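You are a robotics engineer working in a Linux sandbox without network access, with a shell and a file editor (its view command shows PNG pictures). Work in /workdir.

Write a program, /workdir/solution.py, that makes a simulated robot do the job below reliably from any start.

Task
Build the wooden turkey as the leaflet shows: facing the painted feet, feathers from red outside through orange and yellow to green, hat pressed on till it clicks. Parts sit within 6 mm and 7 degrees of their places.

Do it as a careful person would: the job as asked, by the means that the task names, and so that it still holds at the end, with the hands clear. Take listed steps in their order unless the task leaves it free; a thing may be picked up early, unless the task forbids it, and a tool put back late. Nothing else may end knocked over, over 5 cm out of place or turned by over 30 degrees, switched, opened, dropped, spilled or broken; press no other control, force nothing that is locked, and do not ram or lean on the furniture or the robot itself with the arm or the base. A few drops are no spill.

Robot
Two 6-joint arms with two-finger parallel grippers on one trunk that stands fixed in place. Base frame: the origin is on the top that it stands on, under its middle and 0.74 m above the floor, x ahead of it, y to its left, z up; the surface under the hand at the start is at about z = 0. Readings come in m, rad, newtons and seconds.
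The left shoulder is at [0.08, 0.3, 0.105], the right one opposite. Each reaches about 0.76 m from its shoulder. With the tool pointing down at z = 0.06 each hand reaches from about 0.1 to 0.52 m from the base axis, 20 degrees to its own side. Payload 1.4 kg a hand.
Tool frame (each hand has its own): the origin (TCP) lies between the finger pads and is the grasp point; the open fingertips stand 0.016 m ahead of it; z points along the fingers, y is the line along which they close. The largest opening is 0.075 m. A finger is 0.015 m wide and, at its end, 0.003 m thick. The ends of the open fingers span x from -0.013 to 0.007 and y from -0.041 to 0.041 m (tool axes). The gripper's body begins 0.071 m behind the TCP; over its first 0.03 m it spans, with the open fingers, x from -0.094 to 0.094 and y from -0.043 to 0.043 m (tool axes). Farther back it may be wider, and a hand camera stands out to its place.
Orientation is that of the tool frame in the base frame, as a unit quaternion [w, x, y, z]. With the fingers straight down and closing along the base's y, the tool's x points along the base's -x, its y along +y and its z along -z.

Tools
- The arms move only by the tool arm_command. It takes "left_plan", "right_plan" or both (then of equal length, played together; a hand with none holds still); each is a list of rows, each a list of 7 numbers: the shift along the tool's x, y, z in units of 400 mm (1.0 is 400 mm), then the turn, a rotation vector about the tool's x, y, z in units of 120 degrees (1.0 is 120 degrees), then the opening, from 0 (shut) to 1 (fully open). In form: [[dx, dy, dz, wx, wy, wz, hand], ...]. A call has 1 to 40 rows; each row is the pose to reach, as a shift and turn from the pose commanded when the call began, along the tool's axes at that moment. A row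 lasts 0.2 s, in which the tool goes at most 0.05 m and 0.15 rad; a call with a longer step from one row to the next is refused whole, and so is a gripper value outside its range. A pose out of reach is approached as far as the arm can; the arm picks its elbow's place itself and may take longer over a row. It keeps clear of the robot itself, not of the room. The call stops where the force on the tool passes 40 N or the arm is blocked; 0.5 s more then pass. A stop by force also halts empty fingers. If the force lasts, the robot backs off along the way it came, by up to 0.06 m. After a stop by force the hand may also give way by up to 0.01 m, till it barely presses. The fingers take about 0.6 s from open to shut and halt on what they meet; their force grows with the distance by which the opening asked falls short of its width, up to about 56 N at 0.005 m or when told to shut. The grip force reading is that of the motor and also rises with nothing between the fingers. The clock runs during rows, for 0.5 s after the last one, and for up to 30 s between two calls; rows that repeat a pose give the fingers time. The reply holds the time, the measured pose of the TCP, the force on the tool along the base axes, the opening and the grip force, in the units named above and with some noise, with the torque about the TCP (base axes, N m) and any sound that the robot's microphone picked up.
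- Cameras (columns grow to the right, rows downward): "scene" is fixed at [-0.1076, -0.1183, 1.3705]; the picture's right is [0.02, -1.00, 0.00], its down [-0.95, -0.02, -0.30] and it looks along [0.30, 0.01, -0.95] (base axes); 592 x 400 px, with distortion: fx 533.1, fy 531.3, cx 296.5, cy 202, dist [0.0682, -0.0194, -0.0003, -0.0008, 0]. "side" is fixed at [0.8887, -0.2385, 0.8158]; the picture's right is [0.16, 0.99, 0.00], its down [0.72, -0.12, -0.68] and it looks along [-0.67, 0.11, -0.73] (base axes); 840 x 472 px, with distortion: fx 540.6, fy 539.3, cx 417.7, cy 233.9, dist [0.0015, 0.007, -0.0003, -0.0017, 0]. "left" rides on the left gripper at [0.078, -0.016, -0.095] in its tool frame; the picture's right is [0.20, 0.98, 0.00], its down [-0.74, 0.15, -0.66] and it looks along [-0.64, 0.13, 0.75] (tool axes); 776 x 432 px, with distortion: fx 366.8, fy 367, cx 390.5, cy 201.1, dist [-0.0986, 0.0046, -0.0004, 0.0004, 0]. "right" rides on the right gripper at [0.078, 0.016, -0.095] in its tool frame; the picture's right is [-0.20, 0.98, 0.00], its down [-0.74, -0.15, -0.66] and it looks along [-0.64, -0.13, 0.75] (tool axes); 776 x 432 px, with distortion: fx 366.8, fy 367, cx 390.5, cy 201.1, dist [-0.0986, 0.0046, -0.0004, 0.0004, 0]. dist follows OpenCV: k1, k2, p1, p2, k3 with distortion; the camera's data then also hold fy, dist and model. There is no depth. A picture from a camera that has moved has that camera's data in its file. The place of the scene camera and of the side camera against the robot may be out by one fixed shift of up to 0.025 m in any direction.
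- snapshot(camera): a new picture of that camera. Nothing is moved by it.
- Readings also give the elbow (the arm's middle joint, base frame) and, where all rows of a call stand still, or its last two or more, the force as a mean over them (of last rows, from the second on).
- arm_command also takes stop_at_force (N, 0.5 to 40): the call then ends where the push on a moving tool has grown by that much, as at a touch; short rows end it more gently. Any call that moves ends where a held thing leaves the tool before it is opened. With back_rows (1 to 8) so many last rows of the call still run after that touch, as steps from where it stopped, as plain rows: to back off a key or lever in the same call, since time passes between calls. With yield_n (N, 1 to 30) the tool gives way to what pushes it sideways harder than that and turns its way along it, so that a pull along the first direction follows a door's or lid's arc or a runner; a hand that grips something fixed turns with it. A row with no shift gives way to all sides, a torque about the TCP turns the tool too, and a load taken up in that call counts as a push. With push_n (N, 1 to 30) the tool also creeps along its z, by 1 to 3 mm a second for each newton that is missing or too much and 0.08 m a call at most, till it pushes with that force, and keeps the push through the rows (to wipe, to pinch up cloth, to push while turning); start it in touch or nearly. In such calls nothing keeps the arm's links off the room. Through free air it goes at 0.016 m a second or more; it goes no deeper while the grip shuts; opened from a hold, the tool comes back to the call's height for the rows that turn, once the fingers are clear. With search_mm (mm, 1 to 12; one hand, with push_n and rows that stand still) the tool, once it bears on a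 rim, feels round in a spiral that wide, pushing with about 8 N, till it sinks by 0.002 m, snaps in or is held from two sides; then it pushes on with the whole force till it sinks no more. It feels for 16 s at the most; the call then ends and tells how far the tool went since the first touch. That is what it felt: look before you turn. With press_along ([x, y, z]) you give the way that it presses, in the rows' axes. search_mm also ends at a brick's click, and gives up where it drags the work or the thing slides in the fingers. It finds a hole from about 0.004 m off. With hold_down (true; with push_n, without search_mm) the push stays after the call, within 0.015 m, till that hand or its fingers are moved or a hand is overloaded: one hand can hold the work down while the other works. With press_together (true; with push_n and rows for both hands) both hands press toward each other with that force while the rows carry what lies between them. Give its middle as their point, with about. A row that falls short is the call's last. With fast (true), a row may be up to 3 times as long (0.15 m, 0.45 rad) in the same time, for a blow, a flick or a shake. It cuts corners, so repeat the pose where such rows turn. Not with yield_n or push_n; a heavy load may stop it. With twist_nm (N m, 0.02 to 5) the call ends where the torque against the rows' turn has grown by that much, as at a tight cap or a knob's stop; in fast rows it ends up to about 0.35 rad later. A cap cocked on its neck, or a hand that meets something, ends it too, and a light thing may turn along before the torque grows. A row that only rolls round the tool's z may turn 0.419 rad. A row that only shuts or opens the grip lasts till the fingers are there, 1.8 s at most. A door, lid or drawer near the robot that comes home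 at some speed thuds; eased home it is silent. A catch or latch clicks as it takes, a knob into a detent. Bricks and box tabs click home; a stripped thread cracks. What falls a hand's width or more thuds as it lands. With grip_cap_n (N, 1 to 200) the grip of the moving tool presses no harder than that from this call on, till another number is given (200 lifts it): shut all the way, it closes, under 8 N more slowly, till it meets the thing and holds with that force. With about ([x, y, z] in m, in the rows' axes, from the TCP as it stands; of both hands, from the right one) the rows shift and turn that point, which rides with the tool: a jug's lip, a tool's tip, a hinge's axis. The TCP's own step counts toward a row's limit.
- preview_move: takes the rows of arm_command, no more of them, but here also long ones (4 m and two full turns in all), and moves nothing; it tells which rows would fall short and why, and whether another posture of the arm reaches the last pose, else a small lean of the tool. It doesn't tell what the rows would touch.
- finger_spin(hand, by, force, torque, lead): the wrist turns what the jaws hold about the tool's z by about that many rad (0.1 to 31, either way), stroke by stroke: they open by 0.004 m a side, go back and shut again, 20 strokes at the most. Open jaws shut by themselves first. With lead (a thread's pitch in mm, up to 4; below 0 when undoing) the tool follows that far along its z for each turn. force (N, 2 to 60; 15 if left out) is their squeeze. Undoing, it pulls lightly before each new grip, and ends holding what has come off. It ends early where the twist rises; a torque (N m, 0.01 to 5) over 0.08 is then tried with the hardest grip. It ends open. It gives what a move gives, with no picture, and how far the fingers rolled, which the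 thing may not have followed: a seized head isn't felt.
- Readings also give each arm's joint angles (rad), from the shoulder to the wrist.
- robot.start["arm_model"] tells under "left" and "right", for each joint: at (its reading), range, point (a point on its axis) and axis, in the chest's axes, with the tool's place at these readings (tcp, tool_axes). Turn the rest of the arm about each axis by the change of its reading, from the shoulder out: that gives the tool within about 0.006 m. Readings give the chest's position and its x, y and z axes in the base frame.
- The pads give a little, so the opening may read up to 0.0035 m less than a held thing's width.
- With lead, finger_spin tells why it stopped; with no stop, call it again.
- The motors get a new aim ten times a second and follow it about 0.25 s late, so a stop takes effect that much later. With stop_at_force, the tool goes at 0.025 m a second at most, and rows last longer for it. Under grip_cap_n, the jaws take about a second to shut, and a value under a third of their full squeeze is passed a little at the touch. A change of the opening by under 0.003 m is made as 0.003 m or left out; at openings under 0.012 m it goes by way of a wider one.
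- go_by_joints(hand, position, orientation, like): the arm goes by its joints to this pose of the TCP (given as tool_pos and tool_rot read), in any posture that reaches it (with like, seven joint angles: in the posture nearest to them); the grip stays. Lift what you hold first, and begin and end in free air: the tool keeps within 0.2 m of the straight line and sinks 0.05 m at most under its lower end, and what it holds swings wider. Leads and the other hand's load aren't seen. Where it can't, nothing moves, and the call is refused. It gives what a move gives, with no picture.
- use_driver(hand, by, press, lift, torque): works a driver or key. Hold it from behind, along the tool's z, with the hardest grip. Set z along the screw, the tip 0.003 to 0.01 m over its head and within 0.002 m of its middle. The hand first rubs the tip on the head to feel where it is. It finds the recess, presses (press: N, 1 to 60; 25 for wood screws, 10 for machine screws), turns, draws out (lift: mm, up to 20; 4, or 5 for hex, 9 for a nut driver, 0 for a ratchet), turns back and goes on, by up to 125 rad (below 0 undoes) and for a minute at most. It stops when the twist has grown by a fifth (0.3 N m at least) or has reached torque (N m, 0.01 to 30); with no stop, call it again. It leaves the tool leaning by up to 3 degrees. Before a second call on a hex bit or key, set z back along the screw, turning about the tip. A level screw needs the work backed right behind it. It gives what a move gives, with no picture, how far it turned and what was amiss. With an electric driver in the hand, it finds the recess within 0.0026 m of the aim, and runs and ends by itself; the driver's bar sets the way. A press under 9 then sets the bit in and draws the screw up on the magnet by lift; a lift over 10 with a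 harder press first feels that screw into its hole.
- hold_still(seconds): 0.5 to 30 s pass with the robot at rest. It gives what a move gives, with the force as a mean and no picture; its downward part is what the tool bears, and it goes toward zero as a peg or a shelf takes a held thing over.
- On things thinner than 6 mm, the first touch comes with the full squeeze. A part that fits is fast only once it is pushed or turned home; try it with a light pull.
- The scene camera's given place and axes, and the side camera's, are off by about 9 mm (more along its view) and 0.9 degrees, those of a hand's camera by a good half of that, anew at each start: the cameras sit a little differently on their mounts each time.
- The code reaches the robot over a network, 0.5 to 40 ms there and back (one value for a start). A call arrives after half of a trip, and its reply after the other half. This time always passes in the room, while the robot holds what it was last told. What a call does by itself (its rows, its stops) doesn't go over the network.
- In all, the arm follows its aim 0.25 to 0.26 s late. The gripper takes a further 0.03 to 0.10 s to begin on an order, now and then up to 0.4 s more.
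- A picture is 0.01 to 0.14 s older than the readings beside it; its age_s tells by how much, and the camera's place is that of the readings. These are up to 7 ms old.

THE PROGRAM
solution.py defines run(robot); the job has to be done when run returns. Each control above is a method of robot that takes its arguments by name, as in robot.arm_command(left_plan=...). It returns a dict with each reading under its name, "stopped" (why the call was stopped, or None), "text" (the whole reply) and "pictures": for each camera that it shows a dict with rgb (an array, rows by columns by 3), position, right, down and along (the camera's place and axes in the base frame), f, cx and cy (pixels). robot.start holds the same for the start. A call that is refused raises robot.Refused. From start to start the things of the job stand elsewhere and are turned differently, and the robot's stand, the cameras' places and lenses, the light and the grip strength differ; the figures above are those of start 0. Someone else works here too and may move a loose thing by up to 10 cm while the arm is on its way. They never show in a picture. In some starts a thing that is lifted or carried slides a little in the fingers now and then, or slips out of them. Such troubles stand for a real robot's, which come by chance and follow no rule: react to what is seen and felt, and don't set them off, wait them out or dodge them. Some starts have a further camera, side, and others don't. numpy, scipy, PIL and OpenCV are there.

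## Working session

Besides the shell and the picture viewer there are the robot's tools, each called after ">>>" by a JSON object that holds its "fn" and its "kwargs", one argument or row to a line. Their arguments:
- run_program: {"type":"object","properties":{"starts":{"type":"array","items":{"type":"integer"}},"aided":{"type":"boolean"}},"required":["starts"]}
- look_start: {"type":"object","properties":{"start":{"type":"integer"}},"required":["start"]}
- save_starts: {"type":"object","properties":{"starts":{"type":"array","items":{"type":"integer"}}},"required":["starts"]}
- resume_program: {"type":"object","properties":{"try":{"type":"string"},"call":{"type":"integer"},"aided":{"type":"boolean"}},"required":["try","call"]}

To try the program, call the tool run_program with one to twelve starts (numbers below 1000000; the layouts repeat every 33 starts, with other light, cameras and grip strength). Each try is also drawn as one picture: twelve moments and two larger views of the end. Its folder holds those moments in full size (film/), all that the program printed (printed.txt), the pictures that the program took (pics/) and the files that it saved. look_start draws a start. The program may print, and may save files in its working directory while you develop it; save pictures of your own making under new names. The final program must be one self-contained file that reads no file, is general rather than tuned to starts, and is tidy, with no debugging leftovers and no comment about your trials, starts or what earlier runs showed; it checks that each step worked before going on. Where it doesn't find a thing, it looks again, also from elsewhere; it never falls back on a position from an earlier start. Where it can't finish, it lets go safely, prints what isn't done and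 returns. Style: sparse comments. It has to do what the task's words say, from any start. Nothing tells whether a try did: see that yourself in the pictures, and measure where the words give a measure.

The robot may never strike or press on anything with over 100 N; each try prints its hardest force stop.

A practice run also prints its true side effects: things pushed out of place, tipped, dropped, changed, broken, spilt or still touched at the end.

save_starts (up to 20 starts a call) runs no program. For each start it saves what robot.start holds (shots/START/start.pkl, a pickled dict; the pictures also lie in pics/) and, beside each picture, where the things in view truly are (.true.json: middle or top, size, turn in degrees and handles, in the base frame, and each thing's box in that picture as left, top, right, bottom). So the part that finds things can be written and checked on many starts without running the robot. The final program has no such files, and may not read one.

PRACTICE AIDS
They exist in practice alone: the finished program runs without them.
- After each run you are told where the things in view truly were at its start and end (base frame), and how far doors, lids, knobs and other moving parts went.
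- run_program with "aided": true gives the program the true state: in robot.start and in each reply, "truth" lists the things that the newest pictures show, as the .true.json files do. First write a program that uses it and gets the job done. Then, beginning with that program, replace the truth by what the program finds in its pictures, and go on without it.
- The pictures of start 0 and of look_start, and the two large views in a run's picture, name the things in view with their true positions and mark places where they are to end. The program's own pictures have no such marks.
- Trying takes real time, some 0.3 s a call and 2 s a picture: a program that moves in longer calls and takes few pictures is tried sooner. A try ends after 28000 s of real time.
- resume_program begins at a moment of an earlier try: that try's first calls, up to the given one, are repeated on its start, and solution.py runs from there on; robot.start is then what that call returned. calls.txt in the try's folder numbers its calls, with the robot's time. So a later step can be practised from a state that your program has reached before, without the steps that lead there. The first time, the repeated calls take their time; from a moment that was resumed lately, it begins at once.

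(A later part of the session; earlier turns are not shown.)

```bash
cd /workdir; cat src/k_job.py
```

```text
from j_seek import *

# ---------------------------------------------------------------- the job

ASIDES = ((0, 0), (0, 0), (0, 1.2), (0, -1.2), (1.2, 0), (-1.2, 0), (0, 0))
LEANS = ((0, 0), (0, 0), (1.5, 0), (-1.5, 0), (0, 2.5), (0, -2.5))
TRIES_PER_STEP = 10


def strayed(A, B, thing, mm, degrees):
    """Is the thing's pose B that far from A?"""
    middles = [apply(T, thing.shape.middle) for T in (A, B)]
    return np.linalg.norm(middles[0] - middles[1]) > mm / 1000 or gap(A, B)[1] > rad(degrees)


class Builder(Seeker):
    def __init__(self, robot):
        super().__init__(robot)
        self.steps = build_steps(self.world)
        self.way_out = dict.fromkeys(HANDS)
        self.hat_clicked, self.trying = False, []

    # ---- taking

    def back_out(self, hand, pace=0.01):
        """Leave a tight place by the way noted on going in."""
        if self.way_out[hand]:
            (opening, goal), self.way_out[hand] = self.way_out[hand], None
            if not self.arms[hand].held and opening:
                self.set_fingers(hand, opening)
            self.slide(hand, goal, pace=pace)

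    def reach_for(self, thing, hold):
        """Go to a part and put the open fingers around it, by the cameras of the hands there."""
        hand, arm, planned, name = hold.hand, self.arms[hold.hand], thing.pose(), thing.name
        eyes = [other_hand(hand), hand] if isinstance(thing.parent, Arm) else [hand]
        self.set_fingers(hand, hold.opening)
        self.travel(hand, self.angles_for(hand, shifted(hold.tool(planned), hold.back)))
        self.way_out[hand] = hold.opening, arm.pose()
        for share in (1, 0.35, 0, 0, 0):
            if share < 1:
                self.slide(hand, shifted(hold.tool(thing.pose()), hold.back * share), pace=0.01 if share else 0.006)
            seen = self.sees(thing, eyes)
            self.world.sort_feathers()
            if seen is False or thing.name != name or strayed(planned, thing.pose(), thing, 15, 12 if name != "hat" else 90):
                raise Mishap(f"the {name} is not as it was thought to be")
            if gap(arm.pose(), hold.tool(thing.pose()))[0] < 0.0025:
                break

    def close_on(self, thing, hold):
        """Shut the fingers on a part and hang it on that hand."""
        hand, arm = hold.hand, self.arms[hold.hand]
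        self.set_fingers(hand, 0)
        if abs(arm.width - hold.grasp.width + 0.0015) > 0.0035:
            thing.misses += 1
            raise Mishap(f"the fingers shut to {arm.width * 1000:.0f} mm on the {thing.name}")
        thing.rebase(arm, hold.turn)
        arm.held, arm.grasp = thing, hold.grasp
        A = adjoint(inv(thing.local))
        skewed = math.degrees(min(gap(hold.turn, t)[1] for t in thing.kind.turns))
        thing.loosen(A @ spread(np.array([0.4, 2.5, 0.4]) + skewed / 5, np.array([2.5, 0.8, 2.5]) + skewed / 3) @ A.T)
        self.centre_in_hand(arm)

    def centre_in_hand(self, arm):
        """A gripped part lies midway between the pads and square to them."""
        thing, G = arm.held, arm.grasp.pose
        off = unstep(thing.local @ G)
        square = step(off * [1, 0, 1, 0, 1, 0]) @ inv(G)
        lean = 0.3 if abs(G[1, 1]) > 0.9 and thing.name != "hat" else 3.0
        A = adjoint(thing.local)
        H = A.T @ np.diag([0, 1 / 0.0002 ** 2, 0, 1 / rad(lean) ** 2, 0, 1 / rad(lean) ** 2]) @ A
        self.world.belief.update(arm, thing, square, H)

    def pick(self, thing, hold):
        hand, site = hold.hand, site_of(thing)
        self.trying = [(hand, hold.tool(site.pose))]
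        self.make_way(hand, *(shifted(hold.tool(site.pose), away) for away in (0, hold.back, site.axis * site.rise)))
        self.reach_for(thing, hold)
        site, holder = site_of(thing), thing.parent
        self.close_on(thing, hold)
        self.way_out[hand] = None, shifted(self.arms[hand].pose(), site.axis * site.rise)
        if holder:
            self.draw_out(hand, site, holder)
        else:
            self.back_out(hand, 0.007)
        self.check_held(hand)

    def draw_out(self, hand, site, holder):
        """Pull a part from its socket. A part that leans binds there and lifts the holder, which weighs the hand down."""
        arm = self.arms[hand]
        thing, pivot = arm.held, pose(-Z * arm.held.kind.tenon / 2)
        seat = (thing.pose() @ pivot)[:3, 3]
        for lean in LEANS:
            now = thing.pose() @ pivot
            upright = frame(now[:3, 3] + site.axis * (site.axis @ (seat - now[:3, 3])), site.axis, now[:3, 1])
            start = upright @ pose(R=rot(np.radians([*lean, 0]))) @ inv(pivot) @ inv(thing.local)
            out = shifted(start, site.axis * site.rise)
            self.slide(hand, start, out, pace=0.006, touching=True)
            if self.shortfall(hand, out, site.axis) > 0.005:
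                self.slide(hand, shifted(out, site.axis * 0.008), pace=0.006, touching=True)
            if self.shortfall(hand, out, site.axis) < 0.005 and self.reply[hand + "_wrist_force"] @ site.axis > -4.5 - 10 * thing.kind.mass:
                self.way_out[hand] = None
                return
            for shaken in holder.chain():
                shaken.loosen(shaken.leeway())
        self.slide(hand, start, pace=0.006, touching=True)
        arm.held = None
        thing.rebase(holder)
        self.way_out[hand] = arm.grasp.width + 0.01, arm.pose() @ pose(-STANDOFF * Z)
        raise Mishap(f"the {thing.name} sticks in the {holder.name}")

    def shortfall(self, hand, goal, axis):
        return (goal[:3, 3] - self.arms[hand].pose()[:3, 3]) @ axis

    def check_held(self, hand):
        thing = self.arms[hand].held
        if self.sees(thing, [hand]) is False:
            raise Mishap(f"the {thing.name} does not sit in the fingers as it should")

    def hand_over(self, thing, meeting):
        giver, taker = self.arms[meeting.giver.hand], meeting.taker
        self.make_way(giver.hand, meeting.site @ inv(thing.local))
        self.travel(giver.hand, self.angles_for(giver.hand, meeting.site @ inv(thing.local)))
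        taker.back = -STANDOFF * taker.tool(thing.pose())[:3, 2]
        self.reach_for(thing, taker)
        self.close_on(thing, taker)
        giver.held, self.way_out[taker.hand] = None, None
        self.way_out[giver.hand] = giver.grasp.width + HANDOVER_GAPE, giver.pose() @ pose(-STANDOFF * Z)
        self.back_out(giver.hand)
        self.check_held(taker.hand)

    # ---- setting in

    def tip_offset(self, step, thing):
        """Where the tip of the part's tenon is, from the middle of the socket's mouth."""
        return apply(inv(step.pose()) @ thing.pose(), -Z * thing.kind.tenon) + Z * (thing.kind.tenon - thing.kind.depth)

    def tip_doubt(self, step, thing):
        A = (inv(step.pose()) @ thing.pose())[:3, :3] @ adjoint(pose(Z * thing.kind.tenon))[:3]
        return A @ self.world.belief.doubt(step.owner, thing) @ A.T

    def helper_view(self, step, hand, unsure):
        """Let the free hand's camera see the socket across the direction that is least sure."""
        T = step.pose()
        q = self.viewpoint(hand, apply(T, 0.012 * Z), 0.17, 0.3,
                           lambda sight: 1.5 * np.abs(sight @ T[:3, 1]) - 3 * np.abs(sight @ T[:3, :2] @ unsure))
        try:
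            if q is not None:
                self.travel(hand, q)
        except NoWay:
            return False
        return q is not None

    def seat(self, step, thing, hold):
        """Bring the tenon over the socket by sight and push it home; lift and aim anew where it meets the rim."""
        hand, arm, depth = hold.hand, self.arms[hold.hand], thing.kind.depth
        eyes, misses, socket, in_hand = [hand], 0, step.pose(), thing.local

        def tool(height, aside=(0, 0)):
            return step.pose() @ pose([*aside, height + depth]) @ hold.turn @ inv(thing.local)

        def watch():
            for eye in eyes:
                self.look(eye)
            self.way_out[hand] = None, tool(HOVER)
            if thing.misses or step.owner.misses or strayed(socket, step.pose(), thing, 15, 12) or strayed(in_hand, thing.local, thing, 8, 8):
                raise Mishap(f"the {thing.name} or its place has shifted")
            return self.tip_offset(step, thing)

        def sinks(aside):
            for height in (-0.004, -0.008):
                for radius in (0, 0.0015, 0.003):
                    ring = [tool(height, aside + radius * np.array([math.cos(a), math.sin(a)])) for a in np.arange(9 if radius else 0) * math.pi / 4]
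                    self.slide(hand, *ring, tool(height, aside), pace=0.0015 if radius else 0.0025, touching=True)
                    if self.tip_offset(step, thing)[2] < height + 0.003:
                        break
                else:
                    return False
            return True

        self.trying = [(hand, tool(-depth))]
        self.make_way(hand, tool(HOVER), tool(-depth), shifted(tool(-depth), hold.back))
        self.travel(hand, self.angles_for(hand, tool(HOVER)))
        watch()
        self.clicked = False
        for attempt in range(24):
            doubts, ways = np.linalg.eigh(self.tip_doubt(step, thing)[:2, :2])
            if len(eyes) == 1 and (misses == 2 or attempt == 0 and doubts.sum() > 0.001 ** 2):
                eyes += [other_hand(hand)] * self.helper_view(step, other_hand(hand), ways[:, 1])
            aside = np.array(ASIDES[misses % len(ASIDES)]) / 1000
            self.slide(hand, tool(0.011, aside), tool(0.0025, aside), pace=0.003)
            allowed = 0.001 + 0.00005 * attempt
            if np.abs(self.tip_offset(step, thing)[:2] - aside).max() > 1.6 * allowed or np.abs(watch()[:2] - aside).max() > allowed:
                continue
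            if sinks(aside):
                break
            misses += 1
            self.slide(hand, shifted(arm.pose(), 0.011 * step.pose()[:3, 2]), pace=0.006)
            for shaken in step.owner.chain():
                shaken.loosen(0.1 * shaken.leeway())
        else:
            raise Mishap(f"the {thing.name} does not go in")
        for extra in (0.001, 0.004, 0.008):
            self.slide(hand, tool(-depth - extra), pace=0.004, touching=True)
            if thing.name == "hat":
                self.press_hat(hand, step)
            self.relax(hand)
            offset = watch()
            if offset[2] < 0.0025 - depth and (self.clicked or thing.name != "hat"):
                break
        if not self.clicked and (offset[2] > 0.005 - depth or np.abs(offset[:2]).max() > 0.004):
            raise Mishap(f"the {thing.name} does not go home")
        self.let_go(step, thing, hold)

    def press_hat(self, hand, step):
        for force in HAT_FORCES:
            if not self.clicked:
                self.press(hand, step.pose(), force)
        self.hat_clicked = self.clicked

    def let_go(self, step, thing, hold):
        hand, arm = hold.hand, self.arms[hold.hand]
        arm.held = None
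        thing.stand_in(step.owner, step.socket)
        thing.loosen(spread(np.array([0, 0, 2]), 0))
        self.way_out[hand] = hold.opening, shifted(arm.pose(), hold.back)
        self.set_fingers(hand, hold.opening)
        self.make_way(hand, self.way_out[hand][1])
        self.back_out(hand, 0.007)
        if not self.sees(thing, [hand]):
            self.confirm([thing])

    def set_down(self, arm):
        """Lay what the hand holds on a free spot of the table, as nearly at rest as the hand can."""
        thing, rng, count = arm.held, self.world.rng, 1500
        choice, tilt = rng.integers(0, len(thing.kind.rests), count), rng.uniform(0, 1.5, count) * rng.integers(0, 2, count)
        poses = np.array([shifted(lying(thing.shape, rot(Z * rng.uniform(0, 7)) @ rot(X * a) @ rot(Z * rng.uniform(0, 7)) @ thing.kind.rests[k][:3, :3]),
                                  [*FOOT[arm.hand][:2] + rng.uniform([0.15, -0.25], [0.42, 0.25]), 0.002]) for k, a in zip(choice, tilt)])
        reached = np.flatnonzero(arm.solve(poses @ inv(thing.local))[1] > 0.25)
        space, actual = Space(self.world, arm.hand, alone=True), Grasp(inv(thing.local), arm.grasp.width, 0)
        for k in reached[np.argsort((tilt + 0.3 * choice)[reached])]:
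            if clearance([(thing.shape, poses[k:k + 1], 0)], space.obstacles()[1:], 0.04)[0] < 0.04:
                continue
            for hold in holds(self.world, Site(thing, poses[k]), arm.hand, [actual]):
                if np.allclose(hold.turn, np.eye(4)):
                    self.make_way(arm.hand, hold.tool(poses[k]))
                    self.travel(arm.hand, self.angles_for(arm.hand, shifted(hold.tool(poses[k]), 0.03 * Z)))
                    self.slide(arm.hand, shifted(hold.tool(poses[k]), -0.003 * Z), pace=0.005, touching=True)
                    self.lose(arm)
                    self.way_out[arm.hand] = hold.opening, shifted(arm.pose(), hold.back)
                    self.back_out(arm.hand)
                    self.look_at(poses[k, :3, 3])
                    return
        raise Mishap(f"there is no place to put the {thing.name} down")

    # ---- the steps

    def lose(self, arm):
        thing, arm.held = arm.held, None
        thing.reset(None, thing.pose(), spread(0, 0))
        thing.found = False

    def holder(self):
        return next((arm for arm in self.arms.values() if arm.held), None)

    def spares(self, step):
        self.world.sort_feathers()
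        placed = [s.part() for s in self.steps]
        return [t for t in self.world.named(step.name) if t.known() and t not in placed]

    def fetch(self, step):
        """Find a part for the step and pick it up."""
        if not step.owner.known():
            self.hunt(step.owner.known, step.owner.middle())
        if not self.spares(step):
            lost = [t for t in self.world.named(step.name) if not t.known()]
            self.hunt(lambda: self.spares(step) or step.part(), (lost or [step.owner])[0].middle())
        for _ in range(3 * (step.name == "head")):
            self.confirm([t for t in self.spares(step) if not t.face_votes], 1)
        if step.part():
            return
        if not step.owner.known() or not self.spares(step):
            step.failures += 3
            raise Mishap(f"the {step.name if step.owner.known() else step.owner.name} is not found")
        plan = step.route_from_rest(self.spares(step))
        if plan is None:
            self.confirm(self.spares(step) + [step.owner])
            raise Mishap(f"no way is found to set in the {step.name}")
        self.pick(plan.thing, plan.first)

    def carry_out(self, step):
        if self.holder() and self.holder().held.name != step.name:
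            self.look_at(step.pose()[:3, 3], near=0.22)
            if step.part():
                return
            self.set_down(self.holder())
        if not self.holder():
            self.fetch(step)
        if self.holder() and not step.owner.known():
            self.hunt(step.owner.known, step.owner.middle())
        for _ in range(5):
            arm = self.holder()
            plan = arm and step.owner.known() and step.route_from_hand(arm)
            if not plan:
                break
            if plan.meetings:
                self.hand_over(arm.held, plan.meetings[0])
            else:
                self.seat(step, arm.held, plan.last)
        if self.holder():
            self.set_down(self.holder())
        if not step.part():
            raise Mishap(f"the {step.name} is not in its place")

    def recover(self):
        """Get the hands out of tight places and see how things stand."""
        for arm in self.arms.values():
            if arm.emptied():
                self.lose(arm)
        for arm in sorted(self.arms.values(), key=lambda a: bool(a.held)):
            self.back_out(arm.hand)
        if self.holder() and self.sees(self.holder().held, [self.holder().hand]) is False:
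            self.find_in_hand(self.holder())
        if self.doubted():
            for hand in HANDS:
                self.scan(self.look(hand))
        doubted = self.doubted()
        if doubted or not all(t.found for t in self.world.things):
            self.overview()
            self.confirm(doubted)

    def doubted(self):
        return [t for t in self.world.known() if t.misses and not isinstance(t.parent, Arm)]

    def find_in_hand(self, arm):
        """Look more widely for a part that has slid in the fingers, with both cameras; else put it down."""
        thing, helper = arm.held, other_hand(arm.hand)
        for size in (4, 10):
            thing.loosen(size * thing.leeway())
            if self.sees(thing, [arm.hand]) or self.look_at(thing.middle(), [helper], 0.2, lambda sight: 0 * sight[:, 0]) and self.seen[thing]:
                return
        self.set_down(arm)

    def open_steps(self):
        return [s for s in self.steps if not s.part()]

    def build(self):
        """Work through the leaflet until a last look finds every part in its place."""
        step, upset = self.steps[0], False
        for _ in range(150):
            try:
                if upset:
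                    self.recover()
                upset = False
                if not self.open_steps():
                    self.confirm([s.part() for s in self.steps], 5)
                if not self.open_steps() or step.failures > TRIES_PER_STEP:
                    return
                step = self.open_steps()[0]
                self.carry_out(step)
            except (Mishap, self.robot.Refused) as trouble:
                print(f"{step.name}: {trouble}")
                self.world.failed_poses += self.trying
                step.failures, upset, self.trying = step.failures + 1, True, []
                if step.failures > 2 * TRIES_PER_STEP:
                    return

    def finish(self):
        """Empty the hands, take them clear and tell what is not done."""
        for _ in range(3):
            try:
                for hand in HANDS:
                    self.back_out(hand)
                if self.holder():
                    self.set_down(self.holder())
                for hand in HANDS:
                    self.park(hand)
                break
            except (Mishap, self.robot.Refused) as trouble:
                print(f"clearing the hands: {trouble}")
        undone = [s.name for s in self.open_steps()] + ["the hat's click"] * (not self.hat_clicked)
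        print("Not done: " + ", ".join(undone) if undone else "The turkey is built.")


def run(robot):
    builder = Builder(robot)
    try:
        builder.survey()
    except (Mishap, robot.Refused) as trouble:
        print(f"looking round: {trouble}")
    builder.build()
    builder.finish()
```

```bash
cd /workdir; cat src/a_base.py src/b_shapes.py
```

```text
import functools
import heapq
import itertools
import math
import re

import cv2
import numpy as np
from scipy.optimize import linear_sum_assignment
from scipy.spatial.transform import Rotation

X, Y, Z = np.eye(3)
HANDS = ("left", "right")
rad = math.radians


# ---------------------------------------------------------------- rigid motions

def unit(v):
    v = np.asarray(v, float)
    return v / (np.linalg.norm(v, axis=-1, keepdims=True) + 1e-12)


def rot(w):
    return cv2.Rodrigues(np.asarray(w, float))[0]


def rotvec(R):
    return Rotation.from_matrix(R).as_rotvec()


def pose(p=(0, 0, 0), R=None):
    T = np.eye(4)
    T[:3, 3] = p
    if R is not None:
        T[:3, :3] = R
    return T


def turn(axis, angle):
    return pose(R=rot(np.asarray(axis) * angle))


def inv(T):
    out = np.zeros_like(T)
    Rt = np.swapaxes(T[..., :3, :3], -1, -2)
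    out[..., :3, :3] = Rt
    out[..., :3, 3] = -(Rt @ T[..., :3, 3:])[..., 0]
    out[..., 3, 3] = 1
    return out


def apply(T, p):
    return np.asarray(p) @ T[:3, :3].T + T[:3, 3]


def step(v):
    """Pose from a shift and a rotation vector."""
    return pose(v[:3], rot(v[3:]))


def unstep(T):
    return np.concatenate([T[:3, 3], rotvec(T[:3, :3])])


def gap(A, B):
    """Distance and angle between two poses."""
    c = (np.trace(A[:3, :3].T @ B[:3, :3]) - 1) / 2
    return float(np.linalg.norm(A[:3, 3] - B[:3, 3])), math.acos(min(1.0, max(-1.0, c)))


def blend(A, B, s):
    d = rotvec(A[:3, :3].T @ B[:3, :3])
    return pose(A[:3, 3] + s * (B[:3, 3] - A[:3, 3]), A[:3, :3] @ rot(d * s))


def shifted(T, d):
    out = T.copy()
    out[..., :3, 3] += d
    return out


def frame(p, z, y):
    """Pose at p with the given z axis and its y axis as near to y as can be."""
    z = unit(z)
    x = unit(np.cross(y, z))
    return pose(p, np.column_stack([x, np.cross(z, x), z]))


def skew(v):
    S = np.zeros(v.shape[:-1] + (3, 3))
    S[..., 0, 1], S[..., 0, 2], S[..., 1, 2] = -v[..., 2], v[..., 1], -v[..., 0]
    return S - np.swapaxes(S, -1, -2)


def adjoint(T):
    """Turns a step in the axes of T into a step in the axes that T is given in."""
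    A = np.zeros((6, 6))
    A[:3, :3] = A[3:, 3:] = T[:3, :3]
    A[:3, 3:] = skew(T[:3, 3]) @ T[:3, :3]
    return A


def root(S):
    sizes, axes = np.linalg.eigh(S)
    return axes * np.sqrt(np.maximum(sizes, 1e-14))


def spread(mm, degrees):
    """Covariance of a step, from its deviations along and about the three axes."""
    return np.diag(np.concatenate([np.ones(3) * mm / 1000, np.radians(np.ones(3) * degrees)]) ** 2)


# ---------------------------------------------------------------- arm kinematics

FOOT = {"left": np.array([0.06, 0.3, 0.105]), "right": np.array([0.06, -0.3, 0.105])}
LINKS = np.array([[0, 0, 0], [0.02, 0, 0], [0, 0, 0.264], [-0.06, 0, 0.245], [0, 0, 0.074], [0, 0, 0]])
AXES = (2, 1, 1, 1, 0, 2)
TCP = np.array([0.044, 0, 0.1663])
FOREARM = math.hypot(0.06, 0.245)
CRANK = math.atan2(0.06, 0.245)
Q_LOW = np.array([-2.55, -1.535, 0.035, -1.535, -1.535, -2.059])
Q_HIGH = np.array([2.55, 2.059, 3.054, 1.535, 1.535, 2.059])
Q_SIGN = {"left": np.array([-1, 1, 1, 1, -1, -1]), "right": np.ones(6)}
Q_ZERO = np.array([0, 0, 0, 0, math.pi / 2, 0])
CAMERA_AT = {"left": np.array([0.078, -0.016, -0.095]), "right": np.array([0.078, 0.016, -0.095])}
MASSES = ((1, (0, 0, 0.13), 1.3), (2, (-0.055, 0, 0.125), 0.9), (3, (-0.04, 0, 0.06), 0.45),
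          (4, (0, 0, 0.03), 0.38), (5, (0.005, 0, 0.09), 0.6))
STIFFNESS = np.array([80, 80, 80, 10, 10, 10])
OPENING = 0.075


def other_hand(hand):
    return HANDS[hand == "left"]


def joints_of(hand, reading):
    return (np.delete(np.asarray(reading, float), 2) - Q_ZERO) * Q_SIGN[hand]


def link_frames(hand, q):
    """Frames of the six links and the tool, for joint angles of shape (..., 6)."""
    q = np.asarray(q, float)
    out = np.zeros(q.shape[:-1] + (7, 4, 4))
    T = np.broadcast_to(pose(FOOT[hand]), q.shape[:-1] + (4, 4))
    for i, a in enumerate(AXES):
        L = np.zeros(q.shape[:-1] + (4, 4))
        b, c = (a + 1) % 3, (a + 2) % 3
        co, si = np.cos(q[..., i]), np.sin(q[..., i])
        L[..., a, a] = L[..., 3, 3] = 1
        L[..., b, b] = L[..., c, c] = co
        L[..., c, b], L[..., b, c] = si, -si
        L[..., :3, 3] = LINKS[i]
        T = T @ L
        out[..., i, :, :] = T
    out[..., 6, :, :] = T @ pose(TCP)
    return out


def forward(hand, q):
    return link_frames(hand, q)[..., 6, :, :]


def inverse(hand, T):
    """Joint angles for tool poses (..., 4, 4), and their room to the joints' ends (below 0: out of reach)."""
    R = T[..., :3, :3]
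    w = T[..., :3, 3] - R @ TCP - FOOT[hand]
    q0 = np.arctan2(w[..., 1], w[..., 0])
    c, s = np.cos(q0), np.sin(q0)
    zr, zn = R[..., 0, 2] * c + R[..., 1, 2] * s, -R[..., 0, 2] * s + R[..., 1, 2] * c
    pitch = np.arctan2(zr, R[..., 2, 2])
    pitch = np.where(pitch < -1.0, pitch + 2 * math.pi, pitch)
    q4 = -np.arcsin(np.clip(zn, -1, 1))
    across = np.stack([np.cos(pitch) * c, np.cos(pitch) * s, -np.sin(pitch)], -1)
    q5 = np.arctan2(-(R[..., :, 1] * across).sum(-1), (R[..., :, 0] * across).sum(-1))
    r = np.hypot(w[..., 0], w[..., 1]) - LINKS[1, 0] - LINKS[4, 2] * np.sin(pitch)
    h = w[..., 2] - LINKS[4, 2] * np.cos(pitch)
    upper = LINKS[2, 2]
    ce = (r * r + h * h - upper ** 2 - FOREARM ** 2) / (2 * upper * FOREARM)
    bend = np.arccos(np.clip(ce, -1, 1))
    q1 = np.arctan2(r, h) - np.arctan2(FOREARM * np.sin(bend), upper + FOREARM * np.cos(bend))
    q2 = bend + CRANK
    q = np.stack([q0, q1, q2, pitch - q1 - q2, q4, q5], -1)
    room = np.minimum(q - Q_LOW, Q_HIGH - q).min(-1)
    room = np.minimum(room, np.where(ce > 1, 1 - ce - 0.2, 0.5 * (bend - 0.4)))
    return q, np.minimum(room, 4 * (np.hypot(w[..., 0], w[..., 1]) - 0.04))


def joint_twists(frames):
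    """The step of the tool, in base axes, per radian of each joint (6 x 6)."""
    axes = frames[range(6), :3, AXES]
    return np.hstack([np.cross(frames[:6, :3, 3], axes), axes]).T


def joint_loads(frames, point, force):
    """The torques about the joints of a force at a point."""
    axes = np.stack([frames[..., i, :3, a] for i, a in enumerate(AXES)], -2)
    return (axes * np.cross(point - frames[..., :6, :3, 3], force)).sum(-1)


def gravity_torques(frames, load=0.0):
    torques = np.zeros(6)
    for link, point, mass in MASSES + ((6, (0, 0, 0), load),):
        torques[:link + 1] += joint_loads(frames, apply(frames[link], point), -9.81 * mass * Z)[:link + 1]
    return torques
from a_base import *
from scipy.spatial import ConvexHull

# ---------------------------------------------------------------- shapes

PAINTS = ("grey", "black", "stand", "pine", "body", "head", "wing", "red", "orange", "yellow", "green", "paper")
LIGHT = len(PAINTS)
SHARP, SMOOTH, MARK = range(3)


class Solid:
    """A convex piece of a thing."""

    def __init__(self, points, paint):
        self.hull = hull = ConvexHull(points)
        self.corners = hull.points[hull.vertices]
        _, first, self.faces = np.unique(hull.equations.round(5) + 0.0, axis=0, return_index=True, return_inverse=True)
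        self.normals, self.offsets = hull.equations[first, :3], hull.equations[first, 3]
        self.paint = PAINTS.index(paint)
        self.middle = (self.corners.min(0) + self.corners.max(0)) / 2
        self.half = self.corners.max(0) - self.middle
        self.radius = np.linalg.norm(self.corners - self.middle, axis=1).max()

    def edges(self):
        for i, (simplex, others) in enumerate(zip(self.hull.simplices, self.hull.neighbors)):
            for k, j in enumerate(others):
                if j > i and self.faces[i] != self.faces[j]:
                    yield *self.hull.points[np.delete(simplex, k)], self.faces[i], self.faces[j]

    def across(self, face, a, b):
        """The way from the edge a-b over the given face to its far side."""
        on = self.corners[np.abs(self.corners @ self.normals[face] + self.offsets[face]) < 2e-5]
        side = np.cross(self.normals[face], unit(b - a))
        reach = (on - a) @ side
        return side * reach[np.abs(reach).argmax()]

    def skin(self, spacing):
        """Points about so far apart on the surface, corners and edges first."""
        triangles = self.hull.points[self.hull.simplices]
        count = int(4 * self.radius / spacing) + 2
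        a, b = (g.ravel() for g in np.meshgrid(*[np.linspace(0, 1, count)] * 2))
        mix = np.column_stack([a, b, 1 - a - b])[a + b < 1.0001]
        rims = [np.linspace(p, q, count) for p, q, f, g in self.edges() if self.normals[f] @ self.normals[g] < 0.8]
        pool, chosen = np.concatenate([self.corners, *rims, (mix @ triangles).reshape(-1, 3)]), []
        while len(pool):
            chosen.append(pool[0])
            near = spacing * (0.4 if len(chosen) < min(len(self.corners), 10) else 0.9)
            pool = pool[((pool - pool[0]) ** 2).sum(1) > near ** 2]
        return np.array(chosen)

    def distance(self, points, cap):
        """At most the points' distances from the solid (below 0 inside); rough beyond cap."""
        out = np.abs(points - self.middle) - self.half
        out = np.sqrt((np.maximum(out, 0) ** 2).sum(-1))
        near = out < cap
        planes = (points[near] @ self.normals.T + self.offsets).max(-1)
        out[near] = np.where(planes < 0, planes, np.maximum(planes, out[near]))
        return out


class Shape:
    """Convex solids (given in mm), with sample points on the edges that a camera can see."""

    def __init__(self):
        self.solids, self.rows, self.bare = [], [], []

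    def edge(self, a, b, n1, n2, w1, w2, kind, paint, tone=0):
        count = max(1, round(np.linalg.norm(b - a) / 0.001))
        points = a + (np.arange(count)[:, None] + 0.5) / count * (b - a)
        rest = np.concatenate([(b - a) / count, n1, n2, w1, w2, [kind, paint, tone, len(self.solids) - 1]])
        self.rows.append(np.hstack([points, np.tile(rest, (count, 1))]))

    def add(self, points, paint="black", seen=True):
        solid = Solid(np.asarray(points, float) / 1000, paint)
        self.solids.append(solid)
        for a, b, f1, f2 in solid.edges() if seen else ():
            n1, n2 = solid.normals[f1], solid.normals[f2]
            self.edge(a, b, n1, n2, solid.across(f1, a, b), solid.across(f2, a, b),
                      SHARP if n1 @ n2 < 0.5 else SMOOTH, solid.paint)
        return self

    def mark(self, T, outline, tone, width=None):
        """A darker (tone -1) or lighter (+1) patch in the x-y plane of T."""
        points = apply(T, np.column_stack([np.asarray(outline) / 1000, np.zeros(len(outline))]))
        for a, b in zip(points, np.roll(points, -1, 0)):
            side = np.cross(T[:3, 2], unit(b - a))
            reach = (points - a) @ side
            reach = reach[np.abs(reach).argmax()]
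            inward = side * (reach if width is None else math.copysign(width / 1000, reach))
            self.edge(a, b, T[:3, 2], T[:3, 2], inward, inward, MARK, LIGHT, tone)
        return self

    def done(self, spacing=None):
        rows = np.concatenate([np.zeros((0, 22))] + self.rows)
        for i, solid in enumerate(self.solids):
            buried = (solid.distance(rows[:, :3], 0.01) < 2e-4) & (rows[:, 21] != i) & (rows[:, 18] != MARK)
            for n in (rows[:, 6:9], rows[:, 9:12]) if buried.any() else ():
                keep = ~(buried & (solid.distance(rows[:, :3] + n * 3e-4, 0.01) < 1e-4))
                rows[~keep, 18] = -1
        rows = rows[rows[:, 18] >= 0]
        self.points, self.tangent, self.n1, self.n2, self.w1, self.w2 = np.split(rows[:, :18], 6, axis=1)
        self.kind, self.paint, self.tone = rows[:, 18:21].astype(int).T
        self.rank = np.arange(len(rows)) * 0.6180339887 % 1
        self.corners = np.concatenate([s.corners for s in self.solids])
        self.middle = (self.corners.min(0) + self.corners.max(0)) / 2
        self.half = self.corners.max(0) - self.middle
        self.radius = np.linalg.norm(self.corners - self.middle, axis=1).max()
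        if spacing:
            self.probes = np.concatenate([s.skin(spacing / 1000) for s in self.solids])
        self.rows = None
        return self

    def distance(self, points, cap=0.05):
        return np.minimum.reduce([s.distance(points, cap) for s in self.solids])


def lump(*solids, spacing=None, paint="black"):
    """A shape that hides and blocks, but is not looked for."""
    shape = Shape()
    for points in solids:
        shape.add(points, paint, seen=False)
    return shape.done(spacing)


def box(x, y, z):
    return [(a, b, c) for a in x for b in y for c in z]


def plate(outline, thickness):
    return [(x, y, z) for x, z in outline for y in (-thickness / 2, thickness / 2)]


def mirrored(half):
    return list(half) + [(-x, z) for x, z in half[::-1] if x]


def arc(radius, height, start, end, count):
    return [(radius * math.sin(a), height + radius * math.cos(a)) for a in np.radians(np.linspace(start, end, count))]


def drum(*rings, count=32, x=0):
    turns = np.linspace(0, 2 * math.pi, count, endpoint=False)
    return [(x + r * math.cos(a), r * math.sin(a), z) for r, z in rings for a in turns]


def tenon(width, depth, length, chamfer=1.5):
    w, d = width / 2, depth / 2
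    return box((-w, w), (-d, d), (0, chamfer - length)) + box((chamfer - w, w - chamfer), (chamfer - d, d - chamfer), [-length])


def oblong(width, depth):
    return mirrored([(width / 2, -depth / 2), (width / 2, depth / 2)])


def stroke(a, b, width):
    a, b = np.array(a, float), np.array(b, float)
    n = unit([a[1] - b[1], b[0] - a[0]]) * width / 2
    return [a + n, b + n, b - n, a - n]


def at(x, y, z, lean=0):
    """A frame at a place in mm, leaning by so many degrees toward +x."""
    return pose(np.array([x, y, z]) / 1000, rot(Y * rad(lean)))


def face(y):
    """The frame of a plate's face: its x and y are the plate's x and z."""
    return pose([0, y / 1000, 0], np.column_stack([X, Z, Y * np.sign(y)]))
```

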